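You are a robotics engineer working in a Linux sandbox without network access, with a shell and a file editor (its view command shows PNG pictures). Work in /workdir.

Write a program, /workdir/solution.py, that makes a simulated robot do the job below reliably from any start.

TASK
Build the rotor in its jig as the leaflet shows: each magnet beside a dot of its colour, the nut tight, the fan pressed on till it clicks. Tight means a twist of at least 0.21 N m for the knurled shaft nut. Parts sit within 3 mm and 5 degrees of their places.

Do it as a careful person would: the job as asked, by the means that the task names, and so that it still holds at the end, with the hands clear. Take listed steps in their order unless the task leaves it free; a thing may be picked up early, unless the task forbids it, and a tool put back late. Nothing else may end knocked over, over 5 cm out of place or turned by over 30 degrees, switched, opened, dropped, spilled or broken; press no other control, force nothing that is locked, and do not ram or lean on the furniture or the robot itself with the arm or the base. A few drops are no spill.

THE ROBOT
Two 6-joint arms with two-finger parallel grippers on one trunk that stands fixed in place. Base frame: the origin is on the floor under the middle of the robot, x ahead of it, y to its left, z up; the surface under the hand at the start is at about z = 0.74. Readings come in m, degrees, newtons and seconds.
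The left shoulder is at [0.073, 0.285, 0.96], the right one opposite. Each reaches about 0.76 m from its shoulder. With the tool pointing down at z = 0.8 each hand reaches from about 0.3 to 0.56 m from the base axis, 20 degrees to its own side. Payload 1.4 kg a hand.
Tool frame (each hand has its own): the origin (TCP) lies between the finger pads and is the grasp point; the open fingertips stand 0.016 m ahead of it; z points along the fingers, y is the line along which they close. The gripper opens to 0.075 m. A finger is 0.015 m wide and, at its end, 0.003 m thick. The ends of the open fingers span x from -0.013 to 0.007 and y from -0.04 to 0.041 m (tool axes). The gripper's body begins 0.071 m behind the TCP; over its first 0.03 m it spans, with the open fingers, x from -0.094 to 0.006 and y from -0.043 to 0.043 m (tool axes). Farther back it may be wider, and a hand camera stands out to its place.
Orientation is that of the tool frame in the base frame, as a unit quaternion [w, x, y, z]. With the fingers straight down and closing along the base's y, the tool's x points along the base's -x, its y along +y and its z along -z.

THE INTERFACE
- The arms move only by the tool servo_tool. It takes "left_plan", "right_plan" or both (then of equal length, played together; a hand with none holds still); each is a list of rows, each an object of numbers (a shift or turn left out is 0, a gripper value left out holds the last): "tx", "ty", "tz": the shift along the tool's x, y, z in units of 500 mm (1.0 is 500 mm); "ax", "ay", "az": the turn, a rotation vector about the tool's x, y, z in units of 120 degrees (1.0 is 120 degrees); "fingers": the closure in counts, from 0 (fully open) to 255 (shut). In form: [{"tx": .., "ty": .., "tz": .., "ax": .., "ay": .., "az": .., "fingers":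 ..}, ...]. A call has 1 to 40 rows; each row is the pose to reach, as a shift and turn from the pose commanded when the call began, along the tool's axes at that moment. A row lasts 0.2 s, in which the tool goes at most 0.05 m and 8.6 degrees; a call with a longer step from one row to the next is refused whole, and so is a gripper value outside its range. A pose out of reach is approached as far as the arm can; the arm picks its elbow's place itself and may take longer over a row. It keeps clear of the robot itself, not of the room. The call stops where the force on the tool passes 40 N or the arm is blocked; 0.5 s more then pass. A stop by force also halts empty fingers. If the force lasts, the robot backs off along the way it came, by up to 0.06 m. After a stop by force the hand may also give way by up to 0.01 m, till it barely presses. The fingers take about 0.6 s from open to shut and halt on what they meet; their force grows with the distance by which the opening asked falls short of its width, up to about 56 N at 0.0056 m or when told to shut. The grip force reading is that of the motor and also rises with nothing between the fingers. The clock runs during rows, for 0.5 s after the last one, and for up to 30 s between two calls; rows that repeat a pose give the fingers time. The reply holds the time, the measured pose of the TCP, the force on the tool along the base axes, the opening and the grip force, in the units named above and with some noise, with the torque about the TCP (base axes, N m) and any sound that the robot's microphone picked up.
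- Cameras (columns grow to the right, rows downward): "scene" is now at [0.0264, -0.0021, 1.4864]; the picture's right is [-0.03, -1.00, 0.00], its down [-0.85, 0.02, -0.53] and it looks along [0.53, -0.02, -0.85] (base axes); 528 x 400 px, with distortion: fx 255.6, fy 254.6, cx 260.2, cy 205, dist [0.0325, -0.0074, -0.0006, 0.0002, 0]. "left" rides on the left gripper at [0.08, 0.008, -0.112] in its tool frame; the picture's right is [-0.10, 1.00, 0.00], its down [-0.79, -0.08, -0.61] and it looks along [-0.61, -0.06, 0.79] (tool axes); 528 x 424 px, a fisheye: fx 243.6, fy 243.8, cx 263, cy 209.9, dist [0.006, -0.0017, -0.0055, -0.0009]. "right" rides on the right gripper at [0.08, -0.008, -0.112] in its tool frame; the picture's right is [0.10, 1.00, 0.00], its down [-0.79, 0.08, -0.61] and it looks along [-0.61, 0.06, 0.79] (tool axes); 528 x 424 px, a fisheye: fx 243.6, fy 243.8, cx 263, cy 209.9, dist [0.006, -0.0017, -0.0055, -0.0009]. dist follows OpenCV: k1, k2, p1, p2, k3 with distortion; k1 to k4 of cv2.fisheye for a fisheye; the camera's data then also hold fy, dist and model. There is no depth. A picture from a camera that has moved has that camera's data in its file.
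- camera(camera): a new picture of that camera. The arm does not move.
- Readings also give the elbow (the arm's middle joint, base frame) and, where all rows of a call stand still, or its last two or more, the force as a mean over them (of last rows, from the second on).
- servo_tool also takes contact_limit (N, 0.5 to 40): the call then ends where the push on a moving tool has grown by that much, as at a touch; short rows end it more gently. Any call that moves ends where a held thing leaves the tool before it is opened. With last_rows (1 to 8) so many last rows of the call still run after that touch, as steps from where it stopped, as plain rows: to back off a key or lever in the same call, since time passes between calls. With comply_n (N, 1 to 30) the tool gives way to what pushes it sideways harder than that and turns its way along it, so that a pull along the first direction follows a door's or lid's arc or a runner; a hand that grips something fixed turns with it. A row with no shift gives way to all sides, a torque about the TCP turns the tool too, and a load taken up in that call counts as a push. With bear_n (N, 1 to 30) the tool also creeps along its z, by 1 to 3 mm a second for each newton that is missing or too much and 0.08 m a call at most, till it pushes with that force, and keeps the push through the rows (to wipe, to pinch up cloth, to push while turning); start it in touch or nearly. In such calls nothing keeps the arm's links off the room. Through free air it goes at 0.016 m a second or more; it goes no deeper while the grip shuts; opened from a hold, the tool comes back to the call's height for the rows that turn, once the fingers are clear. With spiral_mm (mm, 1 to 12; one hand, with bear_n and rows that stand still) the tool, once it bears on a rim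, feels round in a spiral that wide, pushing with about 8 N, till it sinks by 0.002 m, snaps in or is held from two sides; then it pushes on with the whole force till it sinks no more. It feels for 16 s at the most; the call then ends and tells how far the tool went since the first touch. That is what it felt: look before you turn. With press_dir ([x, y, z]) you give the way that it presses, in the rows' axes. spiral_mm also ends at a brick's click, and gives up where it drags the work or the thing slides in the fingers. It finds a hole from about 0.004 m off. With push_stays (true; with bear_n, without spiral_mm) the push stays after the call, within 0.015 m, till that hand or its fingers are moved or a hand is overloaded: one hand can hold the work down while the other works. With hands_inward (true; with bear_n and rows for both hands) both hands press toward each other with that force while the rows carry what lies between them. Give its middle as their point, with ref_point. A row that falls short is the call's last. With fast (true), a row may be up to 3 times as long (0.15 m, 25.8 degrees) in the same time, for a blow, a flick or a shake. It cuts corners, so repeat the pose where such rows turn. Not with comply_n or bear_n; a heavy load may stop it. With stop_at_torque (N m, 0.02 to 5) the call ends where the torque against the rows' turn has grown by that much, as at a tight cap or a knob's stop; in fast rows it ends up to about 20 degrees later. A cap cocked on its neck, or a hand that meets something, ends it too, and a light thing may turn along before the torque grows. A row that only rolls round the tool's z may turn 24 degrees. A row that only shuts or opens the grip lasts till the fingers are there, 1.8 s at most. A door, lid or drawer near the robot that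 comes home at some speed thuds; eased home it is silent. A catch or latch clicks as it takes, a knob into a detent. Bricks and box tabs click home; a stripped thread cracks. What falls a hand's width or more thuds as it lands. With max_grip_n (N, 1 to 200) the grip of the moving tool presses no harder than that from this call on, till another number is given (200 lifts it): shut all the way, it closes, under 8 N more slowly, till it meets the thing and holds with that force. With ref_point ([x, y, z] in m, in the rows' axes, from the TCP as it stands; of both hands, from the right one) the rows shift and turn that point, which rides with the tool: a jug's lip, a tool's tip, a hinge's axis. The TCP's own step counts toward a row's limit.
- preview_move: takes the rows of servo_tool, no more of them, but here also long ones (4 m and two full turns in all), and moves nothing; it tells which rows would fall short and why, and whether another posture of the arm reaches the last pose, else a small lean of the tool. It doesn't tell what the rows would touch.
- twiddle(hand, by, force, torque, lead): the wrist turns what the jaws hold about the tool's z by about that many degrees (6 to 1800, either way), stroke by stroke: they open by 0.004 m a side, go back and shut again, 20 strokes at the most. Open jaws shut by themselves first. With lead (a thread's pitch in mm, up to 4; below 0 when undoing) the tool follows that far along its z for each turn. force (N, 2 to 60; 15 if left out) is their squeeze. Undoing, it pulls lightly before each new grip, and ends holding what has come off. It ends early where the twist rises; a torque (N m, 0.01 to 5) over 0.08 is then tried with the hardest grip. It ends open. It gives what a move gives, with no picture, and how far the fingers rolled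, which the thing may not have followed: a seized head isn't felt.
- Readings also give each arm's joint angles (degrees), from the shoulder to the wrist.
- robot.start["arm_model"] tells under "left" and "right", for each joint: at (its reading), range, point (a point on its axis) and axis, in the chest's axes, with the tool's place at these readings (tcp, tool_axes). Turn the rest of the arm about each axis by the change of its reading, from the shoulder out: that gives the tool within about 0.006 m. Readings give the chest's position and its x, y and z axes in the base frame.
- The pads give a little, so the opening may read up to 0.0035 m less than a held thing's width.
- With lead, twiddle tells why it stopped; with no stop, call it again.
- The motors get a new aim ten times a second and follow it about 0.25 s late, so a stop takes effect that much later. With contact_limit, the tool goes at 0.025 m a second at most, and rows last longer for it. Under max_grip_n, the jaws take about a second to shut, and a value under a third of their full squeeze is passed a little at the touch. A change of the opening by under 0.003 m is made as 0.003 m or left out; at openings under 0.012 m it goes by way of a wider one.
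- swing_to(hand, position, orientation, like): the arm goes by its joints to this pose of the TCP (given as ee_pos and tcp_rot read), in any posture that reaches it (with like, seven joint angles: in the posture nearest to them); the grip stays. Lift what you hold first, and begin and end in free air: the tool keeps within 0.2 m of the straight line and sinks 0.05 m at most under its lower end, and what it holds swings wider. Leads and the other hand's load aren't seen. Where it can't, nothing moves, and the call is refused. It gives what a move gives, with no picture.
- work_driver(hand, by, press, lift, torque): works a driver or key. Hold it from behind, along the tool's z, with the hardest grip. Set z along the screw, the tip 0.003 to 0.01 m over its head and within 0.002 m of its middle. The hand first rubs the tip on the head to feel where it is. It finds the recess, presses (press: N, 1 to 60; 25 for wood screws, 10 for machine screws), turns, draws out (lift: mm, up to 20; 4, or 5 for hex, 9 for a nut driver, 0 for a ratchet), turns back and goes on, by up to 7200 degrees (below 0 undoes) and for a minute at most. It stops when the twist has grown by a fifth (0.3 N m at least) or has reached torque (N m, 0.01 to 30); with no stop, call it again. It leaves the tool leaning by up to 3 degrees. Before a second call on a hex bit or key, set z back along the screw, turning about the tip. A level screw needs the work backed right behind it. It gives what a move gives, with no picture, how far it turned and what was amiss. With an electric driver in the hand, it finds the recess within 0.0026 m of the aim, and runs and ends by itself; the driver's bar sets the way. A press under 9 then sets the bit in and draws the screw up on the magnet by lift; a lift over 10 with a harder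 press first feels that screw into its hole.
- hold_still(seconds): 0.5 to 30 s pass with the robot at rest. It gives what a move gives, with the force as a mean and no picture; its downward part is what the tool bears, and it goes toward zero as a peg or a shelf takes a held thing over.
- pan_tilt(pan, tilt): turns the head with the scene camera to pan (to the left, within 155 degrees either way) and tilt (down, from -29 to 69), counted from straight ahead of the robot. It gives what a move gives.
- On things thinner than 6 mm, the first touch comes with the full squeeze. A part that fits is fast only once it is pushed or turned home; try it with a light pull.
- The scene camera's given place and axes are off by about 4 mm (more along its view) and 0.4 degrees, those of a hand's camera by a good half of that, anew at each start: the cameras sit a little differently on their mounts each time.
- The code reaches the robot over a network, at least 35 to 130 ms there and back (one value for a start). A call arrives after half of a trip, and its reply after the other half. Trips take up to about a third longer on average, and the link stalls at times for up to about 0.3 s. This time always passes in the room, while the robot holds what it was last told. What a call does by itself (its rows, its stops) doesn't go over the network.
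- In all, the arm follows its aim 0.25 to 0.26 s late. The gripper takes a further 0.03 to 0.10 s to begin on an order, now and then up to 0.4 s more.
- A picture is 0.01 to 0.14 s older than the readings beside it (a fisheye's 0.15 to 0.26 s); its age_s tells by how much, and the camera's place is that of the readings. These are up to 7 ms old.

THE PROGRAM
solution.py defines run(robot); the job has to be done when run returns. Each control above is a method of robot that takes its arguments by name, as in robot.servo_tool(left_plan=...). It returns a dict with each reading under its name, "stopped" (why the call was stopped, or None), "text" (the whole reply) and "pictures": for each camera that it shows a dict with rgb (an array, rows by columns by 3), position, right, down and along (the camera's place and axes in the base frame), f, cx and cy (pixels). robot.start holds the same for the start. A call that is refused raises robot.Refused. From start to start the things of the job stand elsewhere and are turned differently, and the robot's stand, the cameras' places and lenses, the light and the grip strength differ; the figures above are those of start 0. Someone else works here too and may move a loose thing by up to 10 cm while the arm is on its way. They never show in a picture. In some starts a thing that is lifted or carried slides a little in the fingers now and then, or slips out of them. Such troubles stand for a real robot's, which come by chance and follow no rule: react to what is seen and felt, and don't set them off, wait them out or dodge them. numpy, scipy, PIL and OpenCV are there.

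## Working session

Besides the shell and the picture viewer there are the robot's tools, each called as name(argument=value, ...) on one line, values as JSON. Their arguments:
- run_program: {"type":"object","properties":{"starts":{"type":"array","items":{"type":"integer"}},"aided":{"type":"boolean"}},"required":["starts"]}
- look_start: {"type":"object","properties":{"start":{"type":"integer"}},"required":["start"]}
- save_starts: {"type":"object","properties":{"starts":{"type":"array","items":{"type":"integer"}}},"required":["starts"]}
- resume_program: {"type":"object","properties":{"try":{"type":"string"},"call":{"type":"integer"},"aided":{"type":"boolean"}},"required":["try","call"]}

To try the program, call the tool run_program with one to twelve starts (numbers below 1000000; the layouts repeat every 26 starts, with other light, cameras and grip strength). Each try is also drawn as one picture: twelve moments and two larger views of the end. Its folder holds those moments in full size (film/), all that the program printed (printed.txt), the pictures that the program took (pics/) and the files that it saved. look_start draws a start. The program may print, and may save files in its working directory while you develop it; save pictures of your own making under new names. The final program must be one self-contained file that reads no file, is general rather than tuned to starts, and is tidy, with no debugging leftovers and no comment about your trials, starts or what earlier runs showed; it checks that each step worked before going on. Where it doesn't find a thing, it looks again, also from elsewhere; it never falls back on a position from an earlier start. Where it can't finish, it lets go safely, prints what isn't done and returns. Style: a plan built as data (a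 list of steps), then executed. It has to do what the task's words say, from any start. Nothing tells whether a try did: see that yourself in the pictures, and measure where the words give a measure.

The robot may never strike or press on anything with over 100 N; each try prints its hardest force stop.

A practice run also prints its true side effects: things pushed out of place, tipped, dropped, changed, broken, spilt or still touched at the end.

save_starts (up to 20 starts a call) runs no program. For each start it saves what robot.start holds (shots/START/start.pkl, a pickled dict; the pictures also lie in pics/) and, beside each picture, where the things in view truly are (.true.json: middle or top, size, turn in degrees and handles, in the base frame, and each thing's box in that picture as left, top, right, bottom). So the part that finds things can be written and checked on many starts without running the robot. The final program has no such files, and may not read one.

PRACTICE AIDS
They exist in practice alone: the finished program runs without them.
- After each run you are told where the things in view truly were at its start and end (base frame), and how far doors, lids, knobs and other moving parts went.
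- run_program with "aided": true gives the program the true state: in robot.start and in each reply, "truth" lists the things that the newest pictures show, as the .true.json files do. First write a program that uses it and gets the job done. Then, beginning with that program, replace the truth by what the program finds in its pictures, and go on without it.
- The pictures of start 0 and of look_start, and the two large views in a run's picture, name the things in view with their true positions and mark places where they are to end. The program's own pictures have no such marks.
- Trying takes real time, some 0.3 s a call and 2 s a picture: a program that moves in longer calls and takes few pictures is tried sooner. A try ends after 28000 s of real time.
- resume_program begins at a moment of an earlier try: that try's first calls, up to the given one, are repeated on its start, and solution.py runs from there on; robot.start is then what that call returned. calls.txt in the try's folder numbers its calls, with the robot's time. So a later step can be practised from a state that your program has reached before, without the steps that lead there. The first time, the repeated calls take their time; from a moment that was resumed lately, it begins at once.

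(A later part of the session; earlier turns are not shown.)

```bash
cd /workdir && ls && wc -l src/*.py && cat build.sh && cat src/a_geom.py
```

```text
__pycache__
anf.py
anf2.py
anf3.py
anf4.py
anf5.py
anf6.py
build.sh
cal1.pkl
cal1.py
cal2.pkl
cal2.py
cal3.py
cam.py
dev.py
devtail.py
fitdims.py
hid.py
ja.py
ja2.py
kin.py
kin2.py
lib0.py
mont.py
pics
plot.py
prof.py
reach.py
runs
seqs.pkl
shots
solution.py
src
start0
sv.py
t1.py
t10.py
t11.py
t12.py
t13.py
t14.py
t15.py
t16.py
t17.py
t18.py
t19.py
t2.py
t3.py
t4.py
t5.py
t6.py
t7.py
t8.py
t9.py
tab.py
truth.py
v
vis.py
x1.py
x2.py
x3.py
x4.py
x5.py
x6.py
x7.py
x8.py
x9.py
  299 src/a_geom.py
  135 src/b_vision.py
  216 src/c_world.py
  115 src/d_find.py
  118 src/e_arm.py
  129 src/f_plan.py
  197 src/g_job.py
 1209 total
#!/bin/sh
cd /workdir; cat src/*.py devtail.py "$@" > solution.py; python3 -m py_compile solution.py && wc -l solution.py
import copy
import time
from collections import namedtuple

import cv2
import numpy as np
from scipy.optimize import linear_sum_assignment
from scipy.spatial import ConvexHull
from scipy.spatial.transform import Rotation
from scipy.stats import siegelslopes

MM = 0.001
DEG = np.pi / 180
TABLE = 0.74
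UP = np.array([0.0, 0.0, 1.0])
HANDS = ("left", "right")


# ---------------------------------------------------------------- poses

def unit(v):
    return v / (np.linalg.norm(v, axis=-1, keepdims=True) + 1e-12)


def wrap(angle):
    return (angle + np.pi) % (2 * np.pi) - np.pi


def turn(vector):
    return Rotation.from_rotvec(vector).as_matrix()


def pose(position, rotation=None):
    out = np.eye(4)
    out[:3, 3] = position
    if rotation is not None:
        out[:3, :3] = rotation
    return out


def upright(x, y, z, yaw=0.0):
    return pose([x, y, z], turn(UP * yaw))


def inverse(T):
    return pose(-T[:3, 3] @ T[:3, :3], T[:3, :3].T)


def carry(T, points):
    return points @ T[:3, :3].T + T[:3, 3]


def nudged(T, step):
    """T shifted by step[:3] and turned about its own origin by step[3:], in the outer axes."""
    return pose(T[:3, 3] + step[:3], turn(step[3:]) @ T[:3, :3])


def shifted(T, shift):
    out = T.copy()
    out[..., :3, 3] += shift
    return out


def gap(T, goal):
    """The step with which nudged() takes T to goal."""
    return np.r_[goal[:3, 3] - T[:3, 3], Rotation.from_matrix(goal[:3, :3] @ T[:3, :3].T).as_rotvec()]


def swung(T, centre, angle):
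    """T turned about the vertical through centre."""
    R = turn(UP * angle)
    return pose(centre + R @ (T[:3, 3] - centre), R @ T[:3, :3])


def yaw_of(T):
    return np.arctan2(T[1, 0] - T[0, 1], T[0, 0] + T[1, 1])


def tilt_of(T):
    return np.arccos(np.clip(T[2, 2], -1, 1))


def pointing(heading, pitch, roll=0.0):
    """Tool axes: the fingers swung up from straight down by pitch, toward heading."""
    return Rotation.from_euler("ZYZ", [heading, np.pi - pitch, roll]).as_matrix()


# ---------------------------------------------------------------- the arms' geometry

SHOULDER = {"left": np.array([0.06, 0.3, 0.96]), "right": np.array([0.06, -0.3, 0.96])}
SIDE = {"left": 1, "right": -1}
SHOULDER_OUT, UPPER_ARM, FOREARM, ELBOW_SET = 0.02, 0.264, 0.245, 0.06
WRIST, HAND, CRANK = 0.074, 0.1663, 0.044
JOINT_RANGE = DEG * np.array([[-148, 148], [-88, 118], [2, 175], [-88, 88], [2, 178], [-118, 118]])
MOUNT = {"left": pose([0.0795, 0.0078, -0.1117], turn([-0.4962, -0.5476, 1.6017])),
         "right": pose([0.0795, -0.0078, -0.1126], turn([-0.5334, -0.4835, 1.4152]))}


def forward(hand, q):
    """The tool's pose at the joint angles q, with each joint's axis and a point on it."""
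    R, p = np.eye(3), SHOULDER[hand]
    links = [((0, 0, 1), (SHOULDER_OUT, 0, 0), 0), ((0, 1, 0), (0, 0, UPPER_ARM), 0),
             ((0, 1, 0), (FOREARM, 0, ELBOW_SET), np.pi / 2), ((0, 1, 0), (WRIST, 0, 0), 0),
             ((0, 0, -1), (0, 0, 0), np.pi / 2), ((1, 0, 0), (HAND, 0, -CRANK), 0)]
    axes, points = [], []
    for angle, (axis, link, zero) in zip(q, links):
        axes.append(R @ axis)
        points.append(p)
        R = R @ cv2.Rodrigues(np.array(axis, float) * (angle - zero))[0]
        p = p + R @ link
    return pose(p, R @ np.array([[0, 0, 1], [0, 1, 0], [-1, 0, 0]])), np.array(axes), np.array(points)


def joints_for(hand, T):
    """The joint angles for a tool pose or an array of them, and by how much the arm could stretch farther."""
    x, y, z, tcp = np.moveaxis(T[..., :3, :], (-1, -2), (0, 1))
    w = tcp - HAND * z - CRANK * x
    w = [w[i] - SHOULDER[hand][i] for i in range(3)]
    q1 = np.arctan2(w[1], w[0])
    c, s = np.cos(q1), np.sin(q1)
    dip = np.arctan2(-z[2], z[0] * c + z[1] * s)
    q5 = np.pi / 2 - np.arcsin(np.clip(z[1] * c - z[0] * s, -1, 1))
    under = -np.array([np.sin(dip) * c, np.sin(dip) * s, np.cos(dip)])
    out, high = np.hypot(w[0], w[1]) - SHOULDER_OUT - WRIST * np.cos(dip), w[2] + WRIST * np.sin(dip)
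    fore, span = np.hypot(FOREARM, ELBOW_SET), np.hypot(out, high)
    bend = np.arccos(np.clip((span ** 2 - UPPER_ARM ** 2 - fore ** 2) / (2 * UPPER_ARM * fore), -1, 1))
    q2 = np.arctan2(out, high) - np.arctan2(fore * np.sin(bend), UPPER_ARM + fore * np.cos(bend))
    q3 = bend + np.arctan2(ELBOW_SET, FOREARM)
    q6 = np.arctan2(-(y * under).sum(0), (x * under).sum(0))
    return np.stack([q1, q2, q3, dip + np.pi / 2 - q2 - q3, q5, q6], -1), UPPER_ARM + fore - span


def ease_of_reach(hand, T):
    """Room to the nearest limit of the arm, in mm of stretch or degrees of a joint."""
    q, slack = joints_for(hand, T)
    return np.minimum(slack / MM, np.minimum(q - JOINT_RANGE[:, 0], JOINT_RANGE[:, 1] - q).min(-1) / DEG)


# ---------------------------------------------------------------- shapes, given in mm

COLOURS = {
    "table": (42, 80, 60), "plate": (58, 60, 62), "plate side": (24, 28, 28), "brass": (142, 114, 42),
    "brass side": (62, 52, 14), "white": (215, 210, 200), "hole": (14, 14, 12), "ivory": (192, 184, 166),
    "ivory side": (145, 142, 124), "red": (165, 44, 42), "blue": (48, 76, 160), "iron": (88, 90, 96),
    "iron side": (22, 36, 31), "steel": (115, 119, 122), "steel side": (22, 38, 31), "orange": (175, 70, 30),
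    "thread": (98, 103, 106), "chrome": (28, 56, 42), "finger": (50, 48, 46), "purple": (90, 70, 92),
    "brass hole": (34, 22, 2),
}
COLOUR_INDEX = {name: i for i, name in enumerate(COLOURS)}


def dotted(a, b, step):
    """Points along the line from a to b, with its direction at each."""
    n = int(np.linalg.norm(b - a) / step + 0.6)
    return np.c_[a + np.outer(np.arange(1, n + 1) / (n + 1), b - a), np.tile(unit(b - a), (n, 1))]


class Drum:
    """An upright cylinder; without a side colour it is a painted disc."""

    def __init__(self, radius, low, high, top, side=None, at=(0, 0), outline=True):
        self.radius, self.low, self.high = radius * MM, low * MM, high * MM
        self.at, self.paint, self.outline = np.array(at) * MM, side is None, outline
        self.top, self.side = COLOUR_INDEX[top], COLOUR_INDEX[side or top]
        self.middle = np.r_[self.at, (self.low + self.high) / 2]
        self.bound = np.hypot(self.radius, (self.high - self.low) / 2)

    def raised(self, height):
        other = copy.copy(self)
        other.low, other.high, other.middle = self.low + height, self.high + height, self.middle + UP * height
        return other

    def hit(self, eye, rays):
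        a, b = (self.low - eye[2]) / (rays[:, 2] + 1e-12), (self.high - eye[2]) / (rays[:, 2] + 1e-12)
        o, flat = eye[:2] - self.at, (rays[:, :2] ** 2).sum(1) + 1e-12
        middle = -(rays[:, :2] @ o) / flat
        square = middle ** 2 - (o @ o - self.radius ** 2) / flat
        half = np.sqrt(np.maximum(square, 0))
        near = np.maximum(np.minimum(a, b), middle - half)
        met = (square > 0) & (near > 0) & (near < np.minimum(np.maximum(a, b), middle + half))
        return np.where(met, near, np.inf), np.where(b > middle - half, np.where(b < a, self.top, self.side), self.side)

    def edges(self, eye, step):
        a = np.linspace(0, 2 * np.pi, max(8, int(2 * np.pi * self.radius / step)), endpoint=False)
        rim = self.at + self.radius * np.c_[np.cos(a), np.sin(a)]
        found = [np.c_[rim, 0 * a + z, -np.sin(a), np.cos(a), 0 * a]
                 for z in ([self.high] if self.paint else [self.low, self.high])]
        if not self.paint:
            o = eye[:2] - self.at
            spread = np.arccos(min(1.0, self.radius / np.linalg.norm(o)))
            for angle in np.arctan2(o[1], o[0]) + np.array([spread, -spread]):
                xy = self.at + self.radius * np.array([np.cos(angle), np.sin(angle)])
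                found.append(dotted(np.r_[xy, self.low], np.r_[xy, self.high], step))
        return np.vstack(found)

    def distance(self, points):
        out = np.linalg.norm(points[:, :2] - self.at, axis=1) - self.radius
        over = np.maximum(self.low - points[:, 2], points[:, 2] - self.high)
        return np.hypot(np.maximum(out, 0), np.maximum(over, 0)) + np.minimum(np.maximum(out, over), 0)


class Block:
    """The convex body between two quadrangles; without a side colour it is a painted patch."""

    def __init__(self, corners, top, side=None, outline=True):
        self.corners, self.paint, self.outline = np.array(corners) * MM, side is None, outline
        planes = ConvexHull(self.corners).equations
        self.planes = planes[np.unique(planes.round(6) + 0.0, axis=0, return_index=True)[1]]
        self.colour = np.where(self.planes[:, 2] > 0.9, COLOUR_INDEX[top], COLOUR_INDEX[side or top])
        self.middle = self.corners.mean(0)
        self.bound = np.linalg.norm(self.corners - self.middle, axis=1).max()

    def hit(self, eye, rays):
        slope = rays @ self.planes[:, :3].T + 1e-12
        t = -(self.planes[:, :3] @ eye + self.planes[:, 3]) / slope
        entering = np.where(slope < 0, t, -np.inf)
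        near = entering.max(1)
        met = (near > 0) & (near < np.where(slope > 0, t, np.inf).min(1))
        return np.where(met, near, np.inf), self.colour[entering.argmax(1)]

    def edges(self, eye, step):
        pairs = [(4 + i, 4 + (i + 1) % 4) for i in range(4)]
        if not self.paint:
            pairs += [(i, (i + 1) % 4) for i in range(4)] + [(i, i + 4) for i in range(4)]
        return np.vstack([dotted(self.corners[a], self.corners[b], step) for a, b in pairs])

    def distance(self, points):
        return (points @ self.planes[:, :3].T + self.planes[:, 3]).max(1)


def box(half, low, high, top, side=None, at=(0, 0), yaw=0.0, outline=True):
    plan = np.array([(1, 1), (-1, 1), (-1, -1), (1, -1)]) * half @ turn(UP * yaw)[:2, :2].T + at
    return Block([(*xy, z) for z in (low, high) for xy in plan], top, side, outline)


def disc(radius, z, colour, at=(0, 0)):
    return Drum(radius, z, z + 0.02, colour, at=at)


def patch(half, z, colour, at, yaw=0.0):
    return box(half, z, z + 0.04, colour, at=at, yaw=yaw)


def polar(radius, angle):
    return radius * np.array([np.cos(angle), np.sin(angle)])


# ---------------------------------------------------------------- the things; a white mark lies on a thing's -x

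SLOT_RADIUS, DOT_RADIUS = 20.7, 12.6
SLOTS = [np.pi + k * np.pi / 3 for k in range(6)]
POCKETS = [(x, y) for y in (-24, 24) for x in (-47, 0, 47)]
POCKET_FLOOR = 5 * MM


def slot_shape(slot, colour):
    return patch((2.85, 8.55), 32, colour, polar(SLOT_RADIUS, SLOTS[slot]), SLOTS[slot])


def core_shapes(dots):
    """The core's body, its six slots, their dots, its bore and its mark."""
    return [Drum(28, 0, 32, "iron", "iron side"), *(slot_shape(slot, "hole") for slot in range(6)),
            *(disc(3.5, 32, colour, polar(DOT_RADIUS, angle)) for angle, colour in zip(SLOTS, dots)),
            disc(6.4, 32, "hole"), patch((1.7, 4), 32, "white", (-7.3, 0))]


def finger_shapes(side):
    """A finger whose pad lies in y = 0, as slices of (z, front x, back x, thickness)."""
    slices = [(15.6, 5.9, -3.7, 2.8), (7.5, 6.5, -12, 4), (-4.5, 7, -20.7, 5.2), (-18.5, 7.6, -29.3, 8.4),
              (-32.5, 8.2, -46, 14), (-46.5, 8.8, -64, 19), (-60, 10, -94, 27)]
    rings = [[(front, 0, z), (front, side * thick, z), (back, side * thick * 0.6, z), (back, 0, z)]
             for z, front, back, thick in slices]
    return [Block(rings[i + 1] + rings[i], "finger", "finger", outline=i < 4) for i in range(len(rings) - 1)]


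SHAPES = {
    "jig": [box((49.8, 60), 0, 10.6, "plate", "plate side"), Drum(21.5, 10.6, 37.5, "brass", "brass side"),
            disc(6.2, 37.5, "brass hole"), patch((7.8, 2.2), 37.5, "white", (-13.2, 0)),
            patch((4.75, 40.7), 10.6, "white", (-37.1, 0))],
    "stand": [box((35, 35), 0, 6.5, "ivory", "ivory side"), Drum(15.7, 6.5, 28, "ivory", "ivory side"),
              disc(6.5, 28, "hole")],
    "holder": [box((72, 42), 0, 4.5, "ivory", "ivory side")]
    + [box((11, 5.5), 4.5, 15, "ivory", "ivory side", at, outline=False) for at in POCKETS],
    "shaft": [Drum(27, 32, 36.5, "brass", "brass side"), Drum(6, 0, 32, "chrome", "chrome", outline=False),
              Drum(6, 36.5, 73, "brass", "brass", outline=False), Drum(6, 73, 96, "thread", "thread"),
              Drum(4.8, 96, 114, "thread", "chrome"), patch((9.8, 2.05), 36.5, "white", (-16.6, 0))],
    "core": core_shapes(["red", "blue"] * 3),
    "red": [box((2.3, 7.9), 0.3, 31.7, "red", "red")],
    "blue": [box((2.3, 7.9), 0.3, 31.7, "blue", "blue")],
    "ring": [Drum(27, 0, 3.7, "brass", "brass side"), Drum(14, 3.7, 13, "brass", "brass side"), disc(6.6, 13, "brass hole")],
    "nut": [Drum(14, 0, 12, "steel", "steel side"), disc(6.2, 12, "hole")],
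    "fan": [Drum(27, 0, 15, "orange", "orange")],
    "leaflet": [Block([(x + lean, y, z) for lean, z in ((-8, 0), (145, 255))
                       for x, y in ((0, -210), (0, 210), (10, 210), (10, -210))], "white", "white", outline=False)],
}
FINGERS = {side: finger_shapes(side) for side in (1, -1)}
PALM = [box((54, 46), -95, -55, "finger", "finger", (-42, 0), outline=False),
        Drum(32, -220, -95, "finger", "finger", (-44, 0), outline=False)]
CAMERA_ARM = [box((12, 16), -130, -106, "finger", "finger", (88, 0)), box((44, 7), -126, -114, "finger", "finger", (32, 0))]
```

```bash
cd /workdir && cat src/b_vision.py src/c_world.py
```

```text
# ---------------------------------------------------------------- pictures

def features(rgb):
    """Log brightness and two log colour ratios, whose steps don't depend on gain or cast."""
    mix = np.float32([[0.25, 1, 0.4], [0.35, -1, 0.4], [0.15, 0, -0.8]])
    return np.log(np.asarray(rgb, np.float32) + 14) @ mix


PALETTE = features(list(COLOURS.values()))
GAMMA = 1.9


class Picture:
    def __init__(self, data):
        self.rgb = np.asarray(data["rgb"], np.float32)
        self.f, self.scale = data["f"], np.array([data["f"], data.get("fy", data["f"])])
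        self.centre, self.dist = np.array([data["cx"], data["cy"]]), np.array(data["dist"], float)
        self.fisheye = data["model"] == "fisheye"
        axes = np.array([data["right"], data["down"], data["along"]], float).T
        self.told = pose(data["position"], Rotation.from_matrix(axes).as_matrix())

    def pixels(self, v):
        """Where directions, given in the camera's axes, fall in the picture."""
        k, x, y, z = self.dist, v[..., 0], v[..., 1], v[..., 2]
        if self.fisheye:
            r = np.hypot(x, y) + 1e-12
            t = np.arctan2(r, z)
            t2 = np.minimum(t * t, 1.5)
            s = t * (1 + t2 * (k[0] + t2 * (k[1] + t2 * (k[2] + t2 * k[3])))) / r
            x, y = x * s, y * s
        else:
            x, y = x / np.maximum(z, 1e-3), y / np.maximum(z, 1e-3)
            r2 = np.minimum(x * x + y * y, 3.0)
            s = 1 + r2 * (k[0] + r2 * (k[1] + r2 * k[4]))
            x, y = (x * s + 2 * k[2] * x * y + k[3] * (r2 + 2 * x * x),
                    y * s + k[2] * (r2 + 2 * y * y) + 2 * k[3] * x * y)
        return np.stack([x, y], -1) * self.scale + self.centre

    def directions(self, uv):
        n = (np.asarray(uv, float).reshape(-1, 1, 2) - self.centre) / self.scale
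        undo = cv2.fisheye.undistortPoints if self.fisheye else cv2.undistortPoints
        n = undo(n, np.eye(3), self.dist)[:, 0]
        return unit(np.c_[n, np.ones(len(n))])

    def holds(self, uv):
        inside = ((uv > 4) & (uv < np.array(self.rgb.shape[1::-1]) - 5)).all(-1)
        return inside & (np.linalg.norm(uv - self.centre, axis=-1) < (1.03 * self.f if self.fisheye else np.inf))

    def sample(self, v, image=None):
        uv = self.pixels(v).astype(np.float32)
        return cv2.remap(self.rgb if image is None else image, uv[..., 0], uv[..., 1], cv2.INTER_LINEAR,
                         borderMode=cv2.BORDER_REPLICATE)


def cast(scene, eye, rays):
    """Depth, colour and owner of what each ray meets in a scene of (shapes, pose) bodies."""
    depth, colour, owner = np.full(len(rays), np.inf), np.zeros(len(rays), int), np.full(len(rays), -1)
    for k, (shapes, T) in enumerate(scene):
        o, d = (eye - T[:3, 3]) @ T[:3, :3], rays @ T[:3, :3]
        for shape in shapes:
            to = shape.middle - o
            near = np.flatnonzero(to @ to - (d @ to) ** 2 < shape.bound ** 2)
            if len(near):
                t, c = shape.hit(o, d[near])
                first = t < depth[near]
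                depth[near[first]], colour[near[first]], owner[near[first]] = t[first], c[first], k
    return depth, colour, owner


class Outline:
    """Points on the edges that a camera should see, with the colour step expected across each."""

    def __init__(self, scene, picture, camera, bodies, spacing=3.5):
        self.picture, self.camera, eye = picture, camera, camera[:3, 3]
        found = [np.zeros((0, 7))]
        for k in bodies:
            shapes, T = scene[k]
            local = (eye - T[:3, 3]) @ T[:3, :3]
            step = np.linalg.norm(local - shapes[0].middle) * spacing / picture.f
            e = np.vstack([shape.edges(local, step) for shape in shapes if shape.outline])
            found.append(np.c_[carry(T, e[:, :3]), e[:, 3:] @ T[:3, :3].T, np.full(len(e), k)])
        e = np.vstack(found)
        e = e[picture.holds(picture.pixels((e[:, :3] - eye) @ camera[:3, :3])) & (e[:, 2] > TABLE + 1.5 * MM)]
        distance = np.linalg.norm(e[:, :3] - eye, axis=1)
        ray = (e[:, :3] - eye) / distance[:, None]
        normal = unit(np.cross(ray, e[:, 3:6]))
        beside = [unit(ray + s * normal / picture.f) for s in (-1, 0, 1)]
        depth, colour, _ = (a.reshape(3, -1) for a in cast(scene, eye, np.vstack(beside)))
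        step = PALETTE[colour[2]] - PALETTE[colour[0]]
        shown = (depth[1] > distance - 1.2 * MM) & (depth.min(0) > distance - 12 * MM)
        keep = shown & (np.linalg.norm(step, axis=1) > 0.2)
        self.point, self.body, self.step = e[keep, :3], e[keep, 6].astype(int), step[keep]
        self.ray, self.normal, self.distance = ray[keep], normal[keep], distance[keep]

    def likeness(self, change):
        """How well colour changes, one row of them for each point, resemble the expected steps."""
        size = np.linalg.norm(self.step, axis=1)[:, None]
        way = (self.step / size)[:, None]
        along = (change * way).sum(-1)
        return np.clip((along - 0.7 * np.linalg.norm(change - along[..., None] * way, axis=-1)) / size, 0, None)

    def measure(self, reach):
        """For each point the offset in pixels to the best edge within reach, and that edge's quality."""
        s = np.arange(-reach - 2, reach + 2.01, 0.5)
        rays = self.ray[:, None] + self.normal[:, None] * (s / self.picture.f)[:, None]
        rgb = self.picture.sample(rays @ self.camera[:3, :3])
        F = features(rgb)
        like = self.likeness(F[:, 4:] - F[:, :-4])
        peak = (like[:, 1:-1] >= like[:, :-2]) & (like[:, 1:-1] > like[:, 2:])
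        merit = peak * np.minimum(like[:, 1:-1], 0.6) * np.exp(-0.5 * (s[3:-3] / reach) ** 2)
        row, at = np.arange(len(rgb))[:, None], merit.argmax(1)[:, None] + 3
        light = rgb ** GAMMA
        level = (light * unit(light[row, at + 3] - light[row, at - 3])).sum(-1)
        slope, window = np.gradient(level, axis=1), np.arange(-2, 3)
        at = np.clip(at - 2 + slope[row, at + window].argmax(1)[:, None], 2, len(s) - 3)
        weight = np.maximum(slope[row, at + window] - 0.3 * slope[row, at], 0) + 1e-6
        return (weight * s[at + window]).sum(1) / weight.sum(1), merit.max(1)

    def scores(self, moves, blur):
        """The mean likeness of the outline after each of several rigid moves in the room."""
        image = cv2.GaussianBlur(features(self.picture.rgb), (0, 0), blur)
        across = self.normal * (self.distance * (0.4 + 1.1 * blur) / self.picture.f)[:, None]
        out = []
        for chunk in np.array_split(moves, len(moves) // 500 + 1):
            M = inverse(self.camera) @ chunk
            a, b = (self.picture.sample(np.tensordot(p, M[:, :3, :3], (1, 2)) + M[:, :3, 3], image)
                    for p in (self.point - across, self.point + across))
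            out.append(np.minimum(self.likeness(b - a), 0.4).mean(0))
        return np.concatenate(out) / 0.4

    def lever(self, centre):
        """Pixels by which the points move across their edges per step of a body turning about centre."""
        return np.c_[self.normal, np.cross(self.point - centre, self.normal)] * (self.picture.f / self.distance)[:, None]


# ---------------------------------------------------------------- what is known about the room

def spread(x, y, z, tip_x, tip_y, yaw):
    """Standard deviations of a pose, given in mm and degrees."""
    return np.r_[np.array([x, y, z]) * MM, np.array([tip_x, tip_y, yaw]) * DEG]


PLAY = DEG * np.array([0.1, 0.1, 0.12, 0.15, 0.15, 0.15])
CREEP = spread(0.05, 0.05, 0, 0, 0, 0.1)
FAIR_SHARE = 0.45


class Thing:
    """A rigid thing, whose pose is counted from the base or from the hand that holds it."""

    def __init__(self, kind, states):
        self.kind, self.shapes, self.states = kind, SHAPES[kind], states
        self.base, self.hand = np.eye(4), None


class World:
    """A Kalman filter over the errors of the joints and cameras and over the poses of all things."""

    def __init__(self):
        self.mean, self.cover, self.things = np.zeros(0), np.zeros((0, 0)), []
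        self.offset = {hand: self.allot([2 * DEG] * 6) for hand in HANDS}
        self.sag = {hand: self.allot([0, 3 * DEG, 3 * DEG, 3 * DEG, 0, 0] + np.full(6, 1e-4)) for hand in HANDS}
        self.play = {hand: self.allot(PLAY) for hand in HANDS}
        self.mount = {hand: self.allot(spread(2, 1.5, 2.5, 0.2, 0.2, 0.2)) for hand in HANDS}
        self.head = self.allot(spread(3, 3, 4, 0.4, 0.4, 0.4))
        self.joints, self.width = {}, {}

    def allot(self, sigma):
        first = len(self.mean)
        self.mean = np.r_[self.mean, np.zeros(6)]
        self.cover = np.pad(self.cover, (0, 6))
        self.cover[first:, first:] = np.diag(np.square(sigma))
        return slice(first, first + 6)

    def add(self, kind, T, sigma):
        self.things.append(Thing(kind, self.allot(sigma)))
        self.things[-1].base = T
        return self.things[-1]

    def remove(self, thing):
        self.things.remove(thing)

    def put(self, thing, T, sigma, hand=None, about=None):
        """Forget where a thing was: it is now at T, and rides with hand if one is named."""
        thing.hand, thing.base = hand, inverse(self.tool(hand)) @ T if hand else T
        self.mean[thing.states], self.cover[thing.states], self.cover[:, thing.states] = 0, 0, 0
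        self.doubt(thing, sigma, about)

    def doubt(self, thing, sigma, about=None):
        """Allow for an unknown move of a thing, along and about the axes of the pose about."""
        if about is not None and thing.hand:
            about = inverse(self.tool(thing.hand)) @ about
        about = pose(thing.base[:3, 3]) if about is None else about
        root = np.kron(np.eye(2), about[:3, :3])
        root[:3, 3:] = np.cross(about[:3, :3].T, thing.base[:3, 3] - about[:3, 3]).T
        self.cover[thing.states, thing.states] += root * np.square(sigma) @ root.T

    def loosen(self, states, sigma):
        self.cover[states, states] += np.diag(np.square(sigma))

    def note(self, hand, reading):
        """Take in a new reading of the tool's pose; the play of a joint is forgotten as it turns."""
        q = joints_for(hand, reading)[0]
        travel = np.abs(q - self.joints.get(hand, q))
        kept = np.exp(-(travel + 0.3 * travel.mean()) / (8 * DEG))
        play = self.play[hand]
        self.mean[play] *= kept
        self.cover[play] *= kept[:, None]
        self.cover[:, play] *= kept
        self.loosen(play, PLAY * np.sqrt(1 - kept ** 2))
        self.joints[hand] = q

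    def slope(self, hand, q):
        """How the true joint angles exceed the read ones, per unit of each state."""
        T, axes, points = forward(hand, q)
        weight = np.cross(carry(T, np.array([-0.044, 0, -0.11])) - points, -UP)
        out = np.zeros((6, len(self.mean)))
        out[:, self.offset[hand]] = out[:, self.play[hand]] = np.eye(6)
        out[:, self.sag[hand]] = np.diag((weight * axes).sum(1))
        return out

    def reading_for(self, hand, T):
        """The pose that the arm reads when its tool truly is at T."""
        q = joints_for(hand, T)[0]
        return forward(hand, q - self.slope(hand, q) @ self.mean)[0]

    def place(self, hand, base, states, x):
        """The pose of something at the states x, and its steps per unit of each state."""
        T, J, axes = base if states is None else nudged(base, x[states]), np.zeros((6, len(x))), np.eye(3)
        if hand:
            slope = self.slope(hand, self.joints[hand])
            tool, joint_axes, points = forward(hand, self.joints[hand] + slope @ x)
            T, axes = tool @ T, tool[:3, :3]
            J = np.c_[np.cross(joint_axes, T[:3, 3] - points), joint_axes].T @ slope
        if states is not None:
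            J[:, states] = np.kron(np.eye(2), axes)
        return T, J

    def tool(self, hand):
        return self.place(hand, np.eye(4), None, self.mean)[0]

    def pose(self, thing):
        return self.place(thing.hand, thing.base, thing.states, self.mean)[0]

    def camera(self, name, picture, x):
        if name == "scene":
            return self.place(None, picture.told, self.head, x)
        return self.place(name, MOUNT[name], self.mount[name], x)

    def bodies(self, x):
        """Shapes, pose and steps of all things, and then of each hand's two fingers and palm."""
        out = [(thing.shapes, *self.place(thing.hand, thing.base, thing.states, x)) for thing in self.things]
        for hand in HANDS:
            for shapes, side in ((FINGERS[1], 1), (FINGERS[-1], -1), (PALM, 0)):
                out.append((shapes, *self.place(hand, pose([0, side * self.width[hand] / 2, 0]), None, x)))
        return out

    def scene(self):
        return [body[:2] for body in self.bodies(self.mean)]

    def standing(self, *but):
        return [(thing.shapes, thing.base) for thing in self.things if not thing.hand and thing not in but]

    def view(self, name, picture):
        return View(picture, self.camera(name, picture, self.mean)[0])

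    def outline(self, name, picture, chosen, x):
        """The outline of the chosen bodies, and the pixels by which it moves per unit of each state."""
        bodies, (camera, steps) = self.bodies(x), self.camera(name, picture, x)
        outline = Outline([body[:2] for body in bodies], picture, camera, chosen)
        J = -outline.lever(camera[:3, 3]) @ steps
        for k in chosen:
            mine = outline.body == k
            J[mine] += outline.lever(bodies[k][1][:3, 3])[mine] @ bodies[k][2]
        return outline, J

    def search(self, name, picture, chosen, x, cover):
        """Draw likely states at random, ever nearer the best so far, till the outline lies on edges."""
        outline, J = self.outline(name, picture, chosen, x)
        if len(J) < 12:
            return x
        values, vectors = np.linalg.eigh(cover)
        root = vectors * np.sqrt(np.maximum(values, 0))
        _, pixels, ways = np.linalg.svd(J @ root / np.sqrt(len(J)), full_matrices=False)
        root, pixels = root @ ways[:6].T, pixels[:6]
        width, random = 1.3 * pixels, np.random.default_rng(0)
        bodies, (camera, steps) = self.bodies(x), self.camera(name, picture, x)
        centre, own = bodies[chosen[0]][1][:3, 3], bodies[chosen[0]][2] * (len(chosen) == 1)
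        relative = own - np.r_[steps[:3] + np.cross(steps[3:].T, centre - camera[:3, 3]).T, steps[3:]]
        best = np.zeros((1, 6))
        while width[0] > 1.2:
            draws = np.repeat(best, 3000 // len(best) if width[0] > 6 else 600 // len(best), 0)
            draws[1:] += random.normal(size=draws[1:].shape) * width / pixels
            step = draws @ (relative @ root).T
            pivot = camera[:3, 3] if len(chosen) > 1 else centre
            moves = np.tile(np.eye(4), (len(step), 1, 1))
            moves[:, :3, :3] = turn(step[:, 3:])
            moves[:, :3, 3] = step[:, :3] + np.cross(step[:, 3:], pivot - centre) + pivot - moves[:, :3, :3] @ pivot
            score = outline.scores(moves, np.clip(width[0] / 5, 0.8, 3)) - 0.002 * (draws ** 2).sum(1)
            best, width = draws[np.argsort(-score)[:6]], np.minimum(width, width[0] / 3.5)
        return x + root @ best[0]

    def refine(self, name, picture, chosen, x, reaches):
        """Fit the states to the edges near the outline; gives them, their covariance and each body's share met."""
        prior = np.linalg.inv(self.cover)
        for reach in reaches:
            outline, J = self.outline(name, picture, chosen, x)
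            if not len(J):
                return self.mean, self.cover, {}
            offset, quality = outline.measure(reach)
            count = np.bincount(outline.body)[outline.body]
            trust, step = (quality > 0.15) / (0.3 + count / 150), np.zeros(len(x))
            for scale in (1.0, 0.5, 0.25, 0.25):
                weight = trust / (1 + ((offset - J @ step) / (scale * reach)) ** 2)
                info = prior + J.T @ (J * weight[:, None])
                step = np.linalg.solve(info, J.T @ (weight * offset) + prior @ (self.mean - x))
            x = x + step
        met = (quality > 0.15) & (np.abs(offset - J @ step) < 0.9)
        shares = {k: met[outline.body == k].mean() for k in chosen if (outline.body == k).sum() >= 10}
        return x, np.linalg.inv(info), shares

    def observe(self, name, picture, fingers=False):
        """Learn from a picture. Gives, for each thing in view, the share of its outline that was met."""
        if name != "scene":
            self.note(name, picture.told @ inverse(MOUNT[name]))
        for thing in self.things:
            self.loosen(thing.states, CREEP)
        eye = self.camera(name, picture, self.mean)[0][:3, 3]
        near = [k for k, thing in enumerate(self.things) if thing.kind != "leaflet"
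                and np.linalg.norm(self.pose(thing)[:3, 3] - eye) < (1.5 if name == "scene" else 0.5)]
        steady = sorted((k for k in near if not self.things[k].hand), key=lambda k: self.things[k].kind != "jig")
        x = self.search(name, picture, steady, self.mean, self.cover) if len(steady) > 1 else self.mean
        for k in near:
            own = np.zeros_like(self.cover)
            states = self.things[k].states
            own[states, states] = self.cover[states, states]
            if np.trace(own[states, states][:3, :3]) > (0.8 * MM) ** 2 or self.things[k].hand:
                x = self.search(name, picture, [k], x, own)
        if fingers:
            first = len(self.things) + 3 * HANDS.index(name)
            near += [first, first + 1]
        x, cover, shares = self.refine(name, picture, near, x, (8, 5, 3, 2) if fingers else (4, 3, 2))
        good = [k for k in shares if shares[k] > FAIR_SHARE]
        if len(good) < len(shares):
            x, cover, _ = self.refine(name, picture, good, x, (2,))
        self.mean, self.cover = x, (cover + cover.T) / 2
        for thing in self.things:
            thing.base, self.mean[thing.states] = nudged(thing.base, x[thing.states]), 0
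        return {self.things[k]: share for k, share in shares.items() if k < len(self.things)}
```

```bash
cd /workdir && cat src/d_find.py
```

```text
# ---------------------------------------------------------------- finding things in a picture

BENCH = np.array([[0.22, -0.58], [0.92, 0.58]])
LOOKS = {kind: (SHAPES[kind], [0]) for kind in ("jig", "stand", "fan", "ring", "nut")}
LOOKS["core"] = ([Drum(28, 0, 32, "iron", "iron side"), disc(24, 32, "plate"), disc(17, 32.1, "iron"),
                  disc(6.4, 32.2, "hole")], [0])
LOOKS["shaft"] = (SHAPES["shaft"][:-1], [0])
LOOKS["holder"] = (SHAPES["holder"] + [box((8, 2.5), 15, 37, "purple", "purple", at) for at in POCKETS],
                   DEG * np.arange(-174, 1, 6))


class View:
    """A picture from a known place, with the spot on the bench that lies behind each pixel."""

    def __init__(self, picture, camera):
        self.picture, self.camera, self.eye = picture, camera, camera[:3, 3]
        uv = np.dstack(np.meshgrid(*map(np.arange, picture.rgb.shape[1::-1])))
        self.rays = (picture.directions(uv) @ camera[:3, :3].T).reshape(picture.rgb.shape)
        self.ground = self.level(self.rays, TABLE)
        self.bench = ((self.ground > BENCH[0]) & (self.ground < BENCH[1])).all(-1) & picture.holds(uv)
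        self.colours = features(picture.rgb)
        green = self.bench & (self.colours[..., 1] < -0.25)
        self.colours -= np.median(self.colours[green], axis=0) if green.any() else PALETTE[0]

    def level(self, rays, z):
        return self.eye[:2] + rays[..., :2] * (z - self.eye[2]) / np.minimum(rays[..., 2:], -1e-6)

    def pixel(self, points):
        return self.picture.pixels((points - self.eye) @ self.camera[:3, :3])

    def window(self, shapes, T, margin):
        """The rows and columns that hold a body."""
        corners = np.array([s.middle + s.bound * way for s in shapes for way in np.r_[np.eye(3), -np.eye(3)]])
        uv = self.pixel(carry(T, corners))
        low, high = np.maximum(uv.min(0) - margin, 0).astype(int), np.maximum(uv.max(0) + margin + 1, 0).astype(int)
        return slice(low[1], high[1]), slice(low[0], high[0])

    def render(self, scene, window):
        """The colours, less the bench's, and the owners that a scene would give in a window."""
        rays = self.rays[window]
        _, colour, owner = cast(scene, self.eye, rays.reshape(-1, 3))
        return (PALETTE - PALETTE[0])[colour].reshape(rays.shape), owner.reshape(rays.shape[:2])

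    def blank(self, scene):
        """Paint over what is already explained."""
        hidden = self.render(scene, np.s_[:, :])[1] >= 0
        self.colours[(cv2.dilate(hidden.astype(np.uint8), np.ones((3, 3))) > 0) | ~self.bench] = 0

    def leaflet(self):
        """The leaflet's pose, from the lower edge of the largest bright patch."""
        bright = (self.bench & (self.colours[..., 0] > 0.45)).astype(np.uint8)
        _, labels, stats, _ = cv2.connectedComponentsWithStats(bright)
        sheet = labels == 1 + stats[1:, cv2.CC_STAT_AREA].argmax()
        columns = np.flatnonzero(sheet.any(0))
        x, y = self.ground[len(sheet) - 1 - sheet[::-1, columns].argmax(0), columns].T
        slope, start = siegelslopes(x, y)
        ends = y[np.abs(start + slope * y - x) < 10 * MM]
        middle = (ends.min() + ends.max()) / 2
        return upright(start + slope * middle, middle, TABLE, -np.arctan(slope))

    def patches(self):
        """Middle and half size, in pixels, of each patch that isn't of the bench's colour."""
        odd = self.bench & (np.linalg.norm(cv2.blur(self.colours, (2, 2)) * [0.7, 1, 0.7], axis=-1) > 0.33)
        joined = cv2.morphologyEx(odd.astype(np.uint8), cv2.MORPH_CLOSE, np.ones((3, 3)))
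        _, _, stats, _ = cv2.connectedComponentsWithStats(joined)
        return [(s[:2] + s[2:4] // 2, s[2:4] // 2) for s in stats[1:] if s[4] >= 12]

    def match(self, shapes, T, reach):
        """Slide the looks of a body over the picture; gives the best likeness and the pose there."""
        rows, columns = self.window(shapes, T, 3)
        template, owner = self.render([(shapes, T)], (rows, columns))
        if not (owner >= 0).any():
            return 0.0, T
        template = cv2.GaussianBlur(template, (0, 0), 0.8)
        mask = cv2.dilate((owner >= 0).astype(np.float32), np.ones((5, 5)))
        padded = np.pad(self.colours, ((reach[1],) * 2, (reach[0],) * 2, (0, 0)))
        area = padded[rows.start:, columns.start:][:len(mask) + 2 * reach[1], :mask.shape[1] + 2 * reach[0]]
        own = (template ** 2).sum()
        energy = cv2.matchTemplate((area ** 2).sum(-1), mask, cv2.TM_CCORR)
        likeness = 2 * cv2.matchTemplate(area, template, cv2.TM_CCORR) / (own + energy)
        _, best, _, at = cv2.minMaxLoc(likeness)
        middle = carry(T, shapes[0].middle)
        ray = self.picture.directions(self.pixel(middle) + at - reach)[0] @ self.camera[:3, :3].T
        return best, shifted(T, np.r_[self.level(ray, middle[2]) - middle[:2], 0])

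    def find(self, kinds):
        """The likeness and pose of one thing of each kind, no two of them in the same place."""
        places, fits = [], []
        for (u, v), half in self.patches():
            for k, kind in enumerate(kinds):
                shapes, yaws = LOOKS[kind]
                likeness, T = max((self.match(shapes, upright(*self.ground[v, u], TABLE, yaw), half + 6)
                                   for yaw in yaws), key=lambda fit: fit[0])
                at = self.pixel(carry(T, shapes[0].middle))
                place = next((i for i, other in enumerate(places) if np.linalg.norm(at - other) < 7), len(places))
                places[place:place + 1] = [at]
                fits.append((likeness, k, place, T))
        table = {(k, place): (likeness, T) for likeness, k, place, T in sorted(fits, key=lambda fit: fit[0])}
        worth = [[table.get((k, place), [0])[0] for place in range(len(places) + len(kinds))] for k in range(len(kinds))]
        return {kinds[k]: table.get((k, place), (0, None)) for k, place in zip(*linear_sum_assignment(worth, True))}

    def choose(self, scenes, window):
        """For each of several scenes, how badly it explains the pixels on which they differ."""
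        looks = np.array([cv2.GaussianBlur(self.render(scene, window)[0], (0, 0), 0.7) for scene in scenes])
        differ = looks.std(0).sum(-1) > 0.02
        error = self.colours[window][differ] - looks[:, differ]
        error -= np.median(error, axis=(0, 1))
        return np.minimum((error ** 2).sum(-1), 1.5).sum(1)

    def redness(self, points):
        """Above 0.4 on red paint and below -0.4 on blue."""
        rgb = self.picture.sample(((points - self.eye) @ self.camera[:3, :3])[None])[0] + 14
        return np.log(rgb[:, 0] / rgb[:, 2])
```

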